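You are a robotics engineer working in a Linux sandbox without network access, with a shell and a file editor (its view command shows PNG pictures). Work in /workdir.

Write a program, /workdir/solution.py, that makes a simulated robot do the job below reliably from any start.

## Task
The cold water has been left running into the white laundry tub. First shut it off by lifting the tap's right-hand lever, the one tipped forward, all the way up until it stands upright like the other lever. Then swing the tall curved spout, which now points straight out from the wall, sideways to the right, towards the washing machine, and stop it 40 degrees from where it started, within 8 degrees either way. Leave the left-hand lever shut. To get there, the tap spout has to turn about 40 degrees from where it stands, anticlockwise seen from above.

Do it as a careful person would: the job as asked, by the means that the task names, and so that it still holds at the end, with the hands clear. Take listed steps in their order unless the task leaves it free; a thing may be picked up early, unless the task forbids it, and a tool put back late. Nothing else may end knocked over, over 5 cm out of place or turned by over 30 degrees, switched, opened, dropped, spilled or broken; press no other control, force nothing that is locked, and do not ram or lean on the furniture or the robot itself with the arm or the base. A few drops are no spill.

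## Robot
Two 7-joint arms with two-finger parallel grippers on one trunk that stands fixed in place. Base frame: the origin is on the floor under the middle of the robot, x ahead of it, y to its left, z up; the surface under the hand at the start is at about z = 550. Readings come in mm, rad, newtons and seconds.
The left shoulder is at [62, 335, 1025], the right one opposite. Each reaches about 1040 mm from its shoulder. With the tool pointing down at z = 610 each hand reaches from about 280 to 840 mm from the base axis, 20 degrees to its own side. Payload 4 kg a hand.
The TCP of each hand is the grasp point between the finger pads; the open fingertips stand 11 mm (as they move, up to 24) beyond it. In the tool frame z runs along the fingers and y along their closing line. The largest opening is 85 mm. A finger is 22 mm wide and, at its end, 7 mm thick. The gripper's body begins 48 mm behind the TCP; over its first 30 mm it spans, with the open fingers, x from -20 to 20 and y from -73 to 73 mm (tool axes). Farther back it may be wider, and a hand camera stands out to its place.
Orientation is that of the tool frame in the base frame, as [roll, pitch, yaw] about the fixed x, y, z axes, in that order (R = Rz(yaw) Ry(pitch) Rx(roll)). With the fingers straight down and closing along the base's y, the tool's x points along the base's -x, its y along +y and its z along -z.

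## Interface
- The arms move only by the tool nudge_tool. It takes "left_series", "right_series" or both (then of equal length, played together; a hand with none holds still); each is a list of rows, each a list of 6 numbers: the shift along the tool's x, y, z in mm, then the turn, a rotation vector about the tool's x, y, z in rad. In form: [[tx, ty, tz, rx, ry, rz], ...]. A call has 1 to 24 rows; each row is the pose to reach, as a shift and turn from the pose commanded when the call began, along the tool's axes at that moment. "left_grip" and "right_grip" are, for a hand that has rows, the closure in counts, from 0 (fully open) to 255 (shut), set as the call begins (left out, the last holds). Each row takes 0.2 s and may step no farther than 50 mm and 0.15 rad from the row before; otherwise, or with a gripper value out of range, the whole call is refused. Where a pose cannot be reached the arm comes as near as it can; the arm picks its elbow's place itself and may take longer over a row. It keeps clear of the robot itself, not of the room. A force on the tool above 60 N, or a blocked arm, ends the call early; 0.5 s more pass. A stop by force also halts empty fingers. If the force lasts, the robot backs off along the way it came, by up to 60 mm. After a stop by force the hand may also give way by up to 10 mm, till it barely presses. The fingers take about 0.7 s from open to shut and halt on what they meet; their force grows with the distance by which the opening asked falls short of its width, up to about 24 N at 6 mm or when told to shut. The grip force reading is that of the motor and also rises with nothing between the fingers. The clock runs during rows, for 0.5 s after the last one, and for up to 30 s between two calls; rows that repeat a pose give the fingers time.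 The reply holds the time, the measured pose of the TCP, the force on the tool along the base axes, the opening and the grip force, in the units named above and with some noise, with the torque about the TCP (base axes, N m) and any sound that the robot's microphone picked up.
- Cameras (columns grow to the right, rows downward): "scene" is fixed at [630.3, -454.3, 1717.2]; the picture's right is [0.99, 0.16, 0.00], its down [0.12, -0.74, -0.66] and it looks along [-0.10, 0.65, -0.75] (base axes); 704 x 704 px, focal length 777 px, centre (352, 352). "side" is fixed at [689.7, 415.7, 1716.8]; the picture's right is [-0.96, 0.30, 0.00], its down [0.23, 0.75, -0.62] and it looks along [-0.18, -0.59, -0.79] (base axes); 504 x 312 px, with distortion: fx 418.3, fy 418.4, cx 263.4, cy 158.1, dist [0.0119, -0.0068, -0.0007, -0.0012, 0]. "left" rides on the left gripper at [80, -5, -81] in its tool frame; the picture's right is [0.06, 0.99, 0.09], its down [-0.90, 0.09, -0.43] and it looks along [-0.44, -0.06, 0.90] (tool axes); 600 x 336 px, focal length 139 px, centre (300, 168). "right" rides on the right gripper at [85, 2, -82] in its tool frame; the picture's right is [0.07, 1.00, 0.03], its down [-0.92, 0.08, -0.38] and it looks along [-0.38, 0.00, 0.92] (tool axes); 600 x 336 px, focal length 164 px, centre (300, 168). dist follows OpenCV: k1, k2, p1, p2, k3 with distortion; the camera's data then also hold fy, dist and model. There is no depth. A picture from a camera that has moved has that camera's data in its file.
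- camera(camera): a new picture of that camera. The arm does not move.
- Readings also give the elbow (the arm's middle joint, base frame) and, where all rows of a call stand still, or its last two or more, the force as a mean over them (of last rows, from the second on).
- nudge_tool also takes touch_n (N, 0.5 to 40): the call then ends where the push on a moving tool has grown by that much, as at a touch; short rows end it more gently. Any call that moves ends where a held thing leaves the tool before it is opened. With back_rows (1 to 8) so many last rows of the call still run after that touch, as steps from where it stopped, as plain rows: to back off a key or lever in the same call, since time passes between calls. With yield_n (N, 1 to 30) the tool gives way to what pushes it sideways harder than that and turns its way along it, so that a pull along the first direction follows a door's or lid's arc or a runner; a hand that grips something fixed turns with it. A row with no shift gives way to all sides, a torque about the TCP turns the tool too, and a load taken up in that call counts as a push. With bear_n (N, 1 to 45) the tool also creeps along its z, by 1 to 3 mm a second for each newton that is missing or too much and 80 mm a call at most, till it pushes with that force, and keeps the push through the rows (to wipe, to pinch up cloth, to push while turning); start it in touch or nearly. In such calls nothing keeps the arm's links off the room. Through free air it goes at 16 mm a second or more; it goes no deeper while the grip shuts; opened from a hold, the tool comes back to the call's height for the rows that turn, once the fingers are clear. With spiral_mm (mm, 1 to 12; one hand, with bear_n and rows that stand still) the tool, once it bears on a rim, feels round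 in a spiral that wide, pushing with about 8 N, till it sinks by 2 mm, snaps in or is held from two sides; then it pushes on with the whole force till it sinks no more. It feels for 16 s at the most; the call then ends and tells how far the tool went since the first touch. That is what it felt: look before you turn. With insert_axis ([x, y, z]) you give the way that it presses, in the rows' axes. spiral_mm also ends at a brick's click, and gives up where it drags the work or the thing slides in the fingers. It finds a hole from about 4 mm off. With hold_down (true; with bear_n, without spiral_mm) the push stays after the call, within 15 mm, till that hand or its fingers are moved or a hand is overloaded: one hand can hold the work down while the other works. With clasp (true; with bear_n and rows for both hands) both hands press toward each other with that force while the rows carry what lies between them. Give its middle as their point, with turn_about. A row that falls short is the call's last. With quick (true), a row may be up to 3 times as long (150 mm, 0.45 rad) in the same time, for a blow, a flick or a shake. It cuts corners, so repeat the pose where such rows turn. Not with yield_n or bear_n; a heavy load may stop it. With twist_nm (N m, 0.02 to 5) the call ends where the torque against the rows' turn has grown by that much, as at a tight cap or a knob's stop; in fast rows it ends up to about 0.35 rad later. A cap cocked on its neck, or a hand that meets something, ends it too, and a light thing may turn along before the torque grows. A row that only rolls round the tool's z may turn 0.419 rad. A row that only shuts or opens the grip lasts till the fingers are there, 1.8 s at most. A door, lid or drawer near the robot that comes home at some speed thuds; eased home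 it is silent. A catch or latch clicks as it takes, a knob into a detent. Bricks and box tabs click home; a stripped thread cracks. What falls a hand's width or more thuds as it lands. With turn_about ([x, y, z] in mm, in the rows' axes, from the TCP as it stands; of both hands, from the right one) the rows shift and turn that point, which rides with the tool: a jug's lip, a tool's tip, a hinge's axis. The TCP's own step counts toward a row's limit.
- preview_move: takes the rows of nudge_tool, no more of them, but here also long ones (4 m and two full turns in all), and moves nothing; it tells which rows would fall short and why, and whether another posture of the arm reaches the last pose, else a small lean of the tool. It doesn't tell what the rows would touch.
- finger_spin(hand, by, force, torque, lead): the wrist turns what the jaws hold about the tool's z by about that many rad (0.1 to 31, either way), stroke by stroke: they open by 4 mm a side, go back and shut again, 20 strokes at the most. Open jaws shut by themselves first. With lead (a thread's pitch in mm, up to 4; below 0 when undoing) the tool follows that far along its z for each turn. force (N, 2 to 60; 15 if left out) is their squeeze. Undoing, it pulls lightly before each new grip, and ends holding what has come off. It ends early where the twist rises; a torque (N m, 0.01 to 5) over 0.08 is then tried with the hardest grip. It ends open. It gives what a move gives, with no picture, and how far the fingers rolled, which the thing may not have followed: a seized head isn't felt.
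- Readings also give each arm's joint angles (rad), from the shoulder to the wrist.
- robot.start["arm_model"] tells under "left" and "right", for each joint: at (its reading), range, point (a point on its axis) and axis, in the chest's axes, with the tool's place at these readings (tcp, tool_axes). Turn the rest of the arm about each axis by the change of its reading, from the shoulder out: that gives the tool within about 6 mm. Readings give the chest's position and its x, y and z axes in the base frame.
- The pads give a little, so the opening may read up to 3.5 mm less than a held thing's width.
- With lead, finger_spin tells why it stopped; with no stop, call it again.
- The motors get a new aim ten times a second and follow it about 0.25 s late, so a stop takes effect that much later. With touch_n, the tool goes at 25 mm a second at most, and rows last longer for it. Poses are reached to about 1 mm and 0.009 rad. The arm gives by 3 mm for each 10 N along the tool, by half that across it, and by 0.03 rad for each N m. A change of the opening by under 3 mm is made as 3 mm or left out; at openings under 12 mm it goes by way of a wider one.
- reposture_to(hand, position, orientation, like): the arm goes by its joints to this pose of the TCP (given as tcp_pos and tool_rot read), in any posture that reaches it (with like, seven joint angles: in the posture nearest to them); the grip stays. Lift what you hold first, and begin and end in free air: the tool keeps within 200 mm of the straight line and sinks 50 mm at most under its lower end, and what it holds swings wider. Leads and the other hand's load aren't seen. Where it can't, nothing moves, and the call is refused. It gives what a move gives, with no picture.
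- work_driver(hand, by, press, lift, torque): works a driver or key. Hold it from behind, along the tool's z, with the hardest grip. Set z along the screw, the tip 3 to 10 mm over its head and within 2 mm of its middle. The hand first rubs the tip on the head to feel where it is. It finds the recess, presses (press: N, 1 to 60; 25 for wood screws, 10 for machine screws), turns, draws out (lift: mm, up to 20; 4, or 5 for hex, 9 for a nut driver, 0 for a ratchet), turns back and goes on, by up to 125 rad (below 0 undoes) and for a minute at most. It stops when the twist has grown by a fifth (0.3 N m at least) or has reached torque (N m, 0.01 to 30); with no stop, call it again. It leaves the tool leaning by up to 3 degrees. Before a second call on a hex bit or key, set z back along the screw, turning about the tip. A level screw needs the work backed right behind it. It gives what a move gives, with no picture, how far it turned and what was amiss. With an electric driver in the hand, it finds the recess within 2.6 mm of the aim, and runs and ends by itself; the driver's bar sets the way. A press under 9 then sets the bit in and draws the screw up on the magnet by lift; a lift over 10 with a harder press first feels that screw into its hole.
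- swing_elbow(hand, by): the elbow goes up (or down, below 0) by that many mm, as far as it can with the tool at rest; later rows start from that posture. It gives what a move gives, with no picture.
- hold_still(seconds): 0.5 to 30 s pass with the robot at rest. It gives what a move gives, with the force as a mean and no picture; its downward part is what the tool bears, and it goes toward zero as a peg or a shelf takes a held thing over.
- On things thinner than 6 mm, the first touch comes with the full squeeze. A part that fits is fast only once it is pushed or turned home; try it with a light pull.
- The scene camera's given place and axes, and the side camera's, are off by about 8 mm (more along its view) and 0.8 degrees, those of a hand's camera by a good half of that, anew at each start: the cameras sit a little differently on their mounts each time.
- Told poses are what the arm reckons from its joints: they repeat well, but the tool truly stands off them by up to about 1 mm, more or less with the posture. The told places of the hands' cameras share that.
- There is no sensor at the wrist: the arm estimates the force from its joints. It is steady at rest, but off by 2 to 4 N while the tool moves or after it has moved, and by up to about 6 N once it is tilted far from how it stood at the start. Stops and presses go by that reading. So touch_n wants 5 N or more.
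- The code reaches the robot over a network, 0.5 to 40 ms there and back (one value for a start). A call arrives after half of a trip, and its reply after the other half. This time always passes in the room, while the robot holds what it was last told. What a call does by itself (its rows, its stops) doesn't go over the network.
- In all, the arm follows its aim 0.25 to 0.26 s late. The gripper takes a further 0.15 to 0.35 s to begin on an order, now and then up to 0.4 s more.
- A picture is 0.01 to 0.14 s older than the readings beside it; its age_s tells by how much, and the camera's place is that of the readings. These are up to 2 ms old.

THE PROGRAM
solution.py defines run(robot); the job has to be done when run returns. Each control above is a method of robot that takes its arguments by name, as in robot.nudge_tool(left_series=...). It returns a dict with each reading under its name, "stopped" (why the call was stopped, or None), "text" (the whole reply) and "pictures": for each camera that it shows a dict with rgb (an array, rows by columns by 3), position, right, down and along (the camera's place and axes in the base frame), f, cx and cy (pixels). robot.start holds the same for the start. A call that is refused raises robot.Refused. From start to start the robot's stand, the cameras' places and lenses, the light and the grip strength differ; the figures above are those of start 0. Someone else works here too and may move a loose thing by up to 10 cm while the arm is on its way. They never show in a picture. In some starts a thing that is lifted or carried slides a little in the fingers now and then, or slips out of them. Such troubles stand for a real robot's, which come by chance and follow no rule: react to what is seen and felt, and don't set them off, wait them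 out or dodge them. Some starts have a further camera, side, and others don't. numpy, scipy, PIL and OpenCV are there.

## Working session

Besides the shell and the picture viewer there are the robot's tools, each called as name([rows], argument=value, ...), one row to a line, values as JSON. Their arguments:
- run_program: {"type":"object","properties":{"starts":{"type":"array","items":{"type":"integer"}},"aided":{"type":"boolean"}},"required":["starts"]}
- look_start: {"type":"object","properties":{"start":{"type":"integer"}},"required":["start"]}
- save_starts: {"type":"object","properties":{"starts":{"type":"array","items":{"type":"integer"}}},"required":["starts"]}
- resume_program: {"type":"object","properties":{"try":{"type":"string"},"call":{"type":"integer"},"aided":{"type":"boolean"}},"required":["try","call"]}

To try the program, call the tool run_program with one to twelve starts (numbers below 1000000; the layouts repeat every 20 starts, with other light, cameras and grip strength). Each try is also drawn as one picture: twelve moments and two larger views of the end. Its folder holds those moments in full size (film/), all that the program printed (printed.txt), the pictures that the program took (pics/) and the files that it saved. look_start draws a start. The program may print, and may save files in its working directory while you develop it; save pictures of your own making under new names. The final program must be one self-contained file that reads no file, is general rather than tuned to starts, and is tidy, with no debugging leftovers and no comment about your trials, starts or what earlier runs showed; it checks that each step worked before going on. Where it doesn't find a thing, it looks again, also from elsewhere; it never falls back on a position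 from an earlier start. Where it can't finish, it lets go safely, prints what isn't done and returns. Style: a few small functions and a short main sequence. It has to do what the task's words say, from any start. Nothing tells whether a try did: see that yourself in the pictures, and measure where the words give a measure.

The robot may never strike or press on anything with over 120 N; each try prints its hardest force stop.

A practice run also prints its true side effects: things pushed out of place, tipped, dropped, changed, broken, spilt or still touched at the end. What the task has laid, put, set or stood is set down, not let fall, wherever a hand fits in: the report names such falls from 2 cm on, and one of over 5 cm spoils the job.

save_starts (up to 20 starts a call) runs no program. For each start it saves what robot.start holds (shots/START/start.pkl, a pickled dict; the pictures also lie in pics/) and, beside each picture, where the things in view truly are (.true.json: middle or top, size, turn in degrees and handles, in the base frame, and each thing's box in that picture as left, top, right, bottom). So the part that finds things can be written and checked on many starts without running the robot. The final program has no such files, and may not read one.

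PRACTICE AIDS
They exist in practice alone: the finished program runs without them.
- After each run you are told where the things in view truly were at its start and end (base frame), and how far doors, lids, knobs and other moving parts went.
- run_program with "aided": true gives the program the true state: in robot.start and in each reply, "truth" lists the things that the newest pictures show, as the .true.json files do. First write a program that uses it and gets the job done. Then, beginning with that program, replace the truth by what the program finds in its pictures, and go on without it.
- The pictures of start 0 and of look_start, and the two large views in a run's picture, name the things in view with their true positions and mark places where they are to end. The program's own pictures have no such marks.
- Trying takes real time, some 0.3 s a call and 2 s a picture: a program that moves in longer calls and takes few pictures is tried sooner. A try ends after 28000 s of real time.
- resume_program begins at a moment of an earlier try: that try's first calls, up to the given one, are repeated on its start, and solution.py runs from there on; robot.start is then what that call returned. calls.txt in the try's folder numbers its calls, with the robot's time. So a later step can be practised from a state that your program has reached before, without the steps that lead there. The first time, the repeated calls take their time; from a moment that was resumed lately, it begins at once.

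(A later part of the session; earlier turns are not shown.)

View /workdir/runs/017_start532659/film.png

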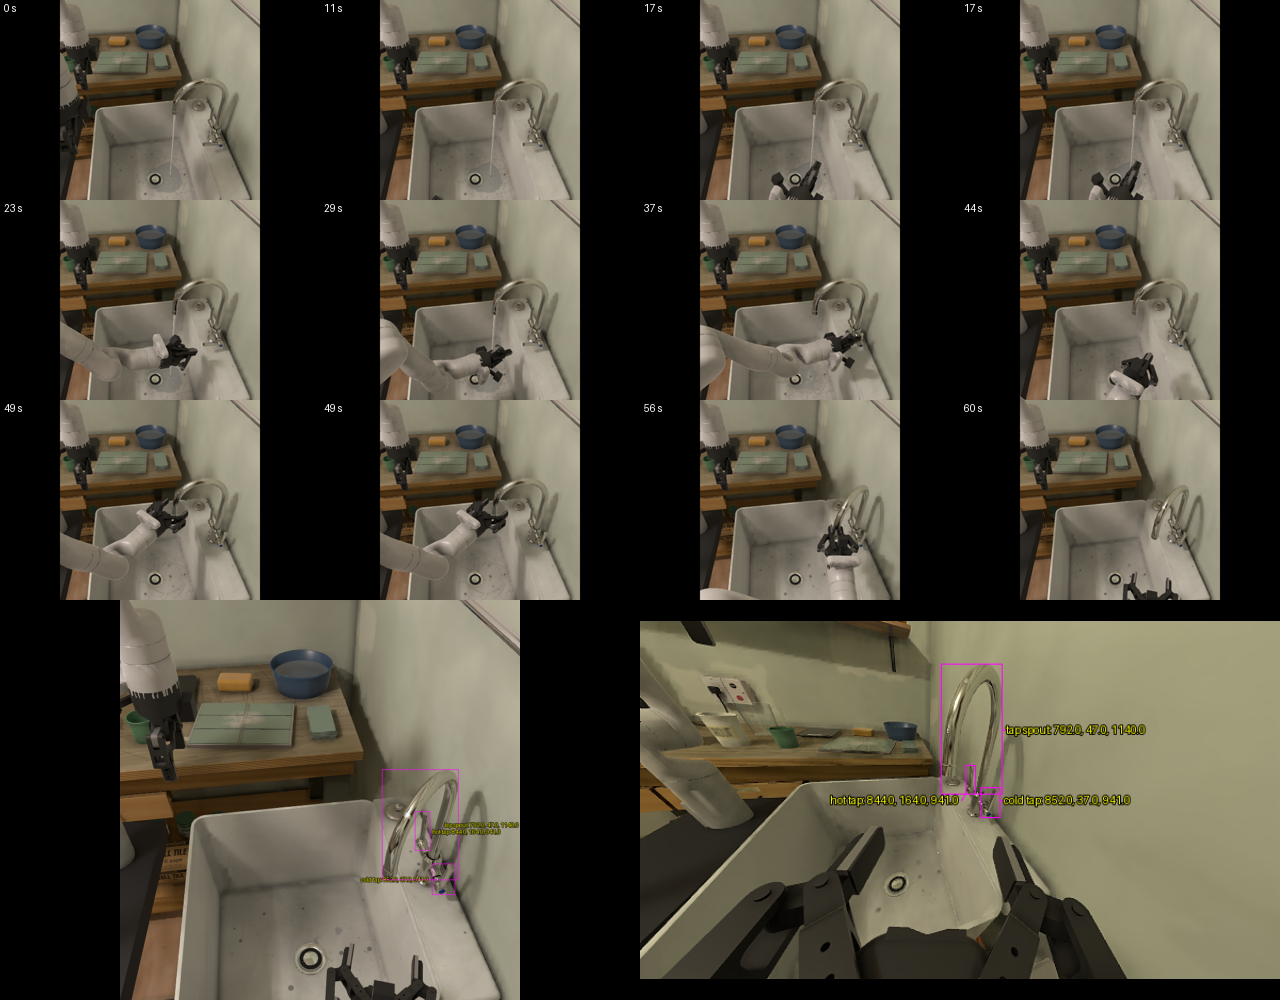

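```bash
cd /workdir && cmp solution.py runs/017_start532659/solution.py && echo same; grep -nE 'open\(|truth|pickle|print\(' solution.py
```

```text
same
326:            print(f"Could not draw back: {refusal}")
420:        print(f"Done: the water is off and the spout has turned by {swing} degrees.")
423:        print(f"Not done: {undone}, because {trouble}.")
```

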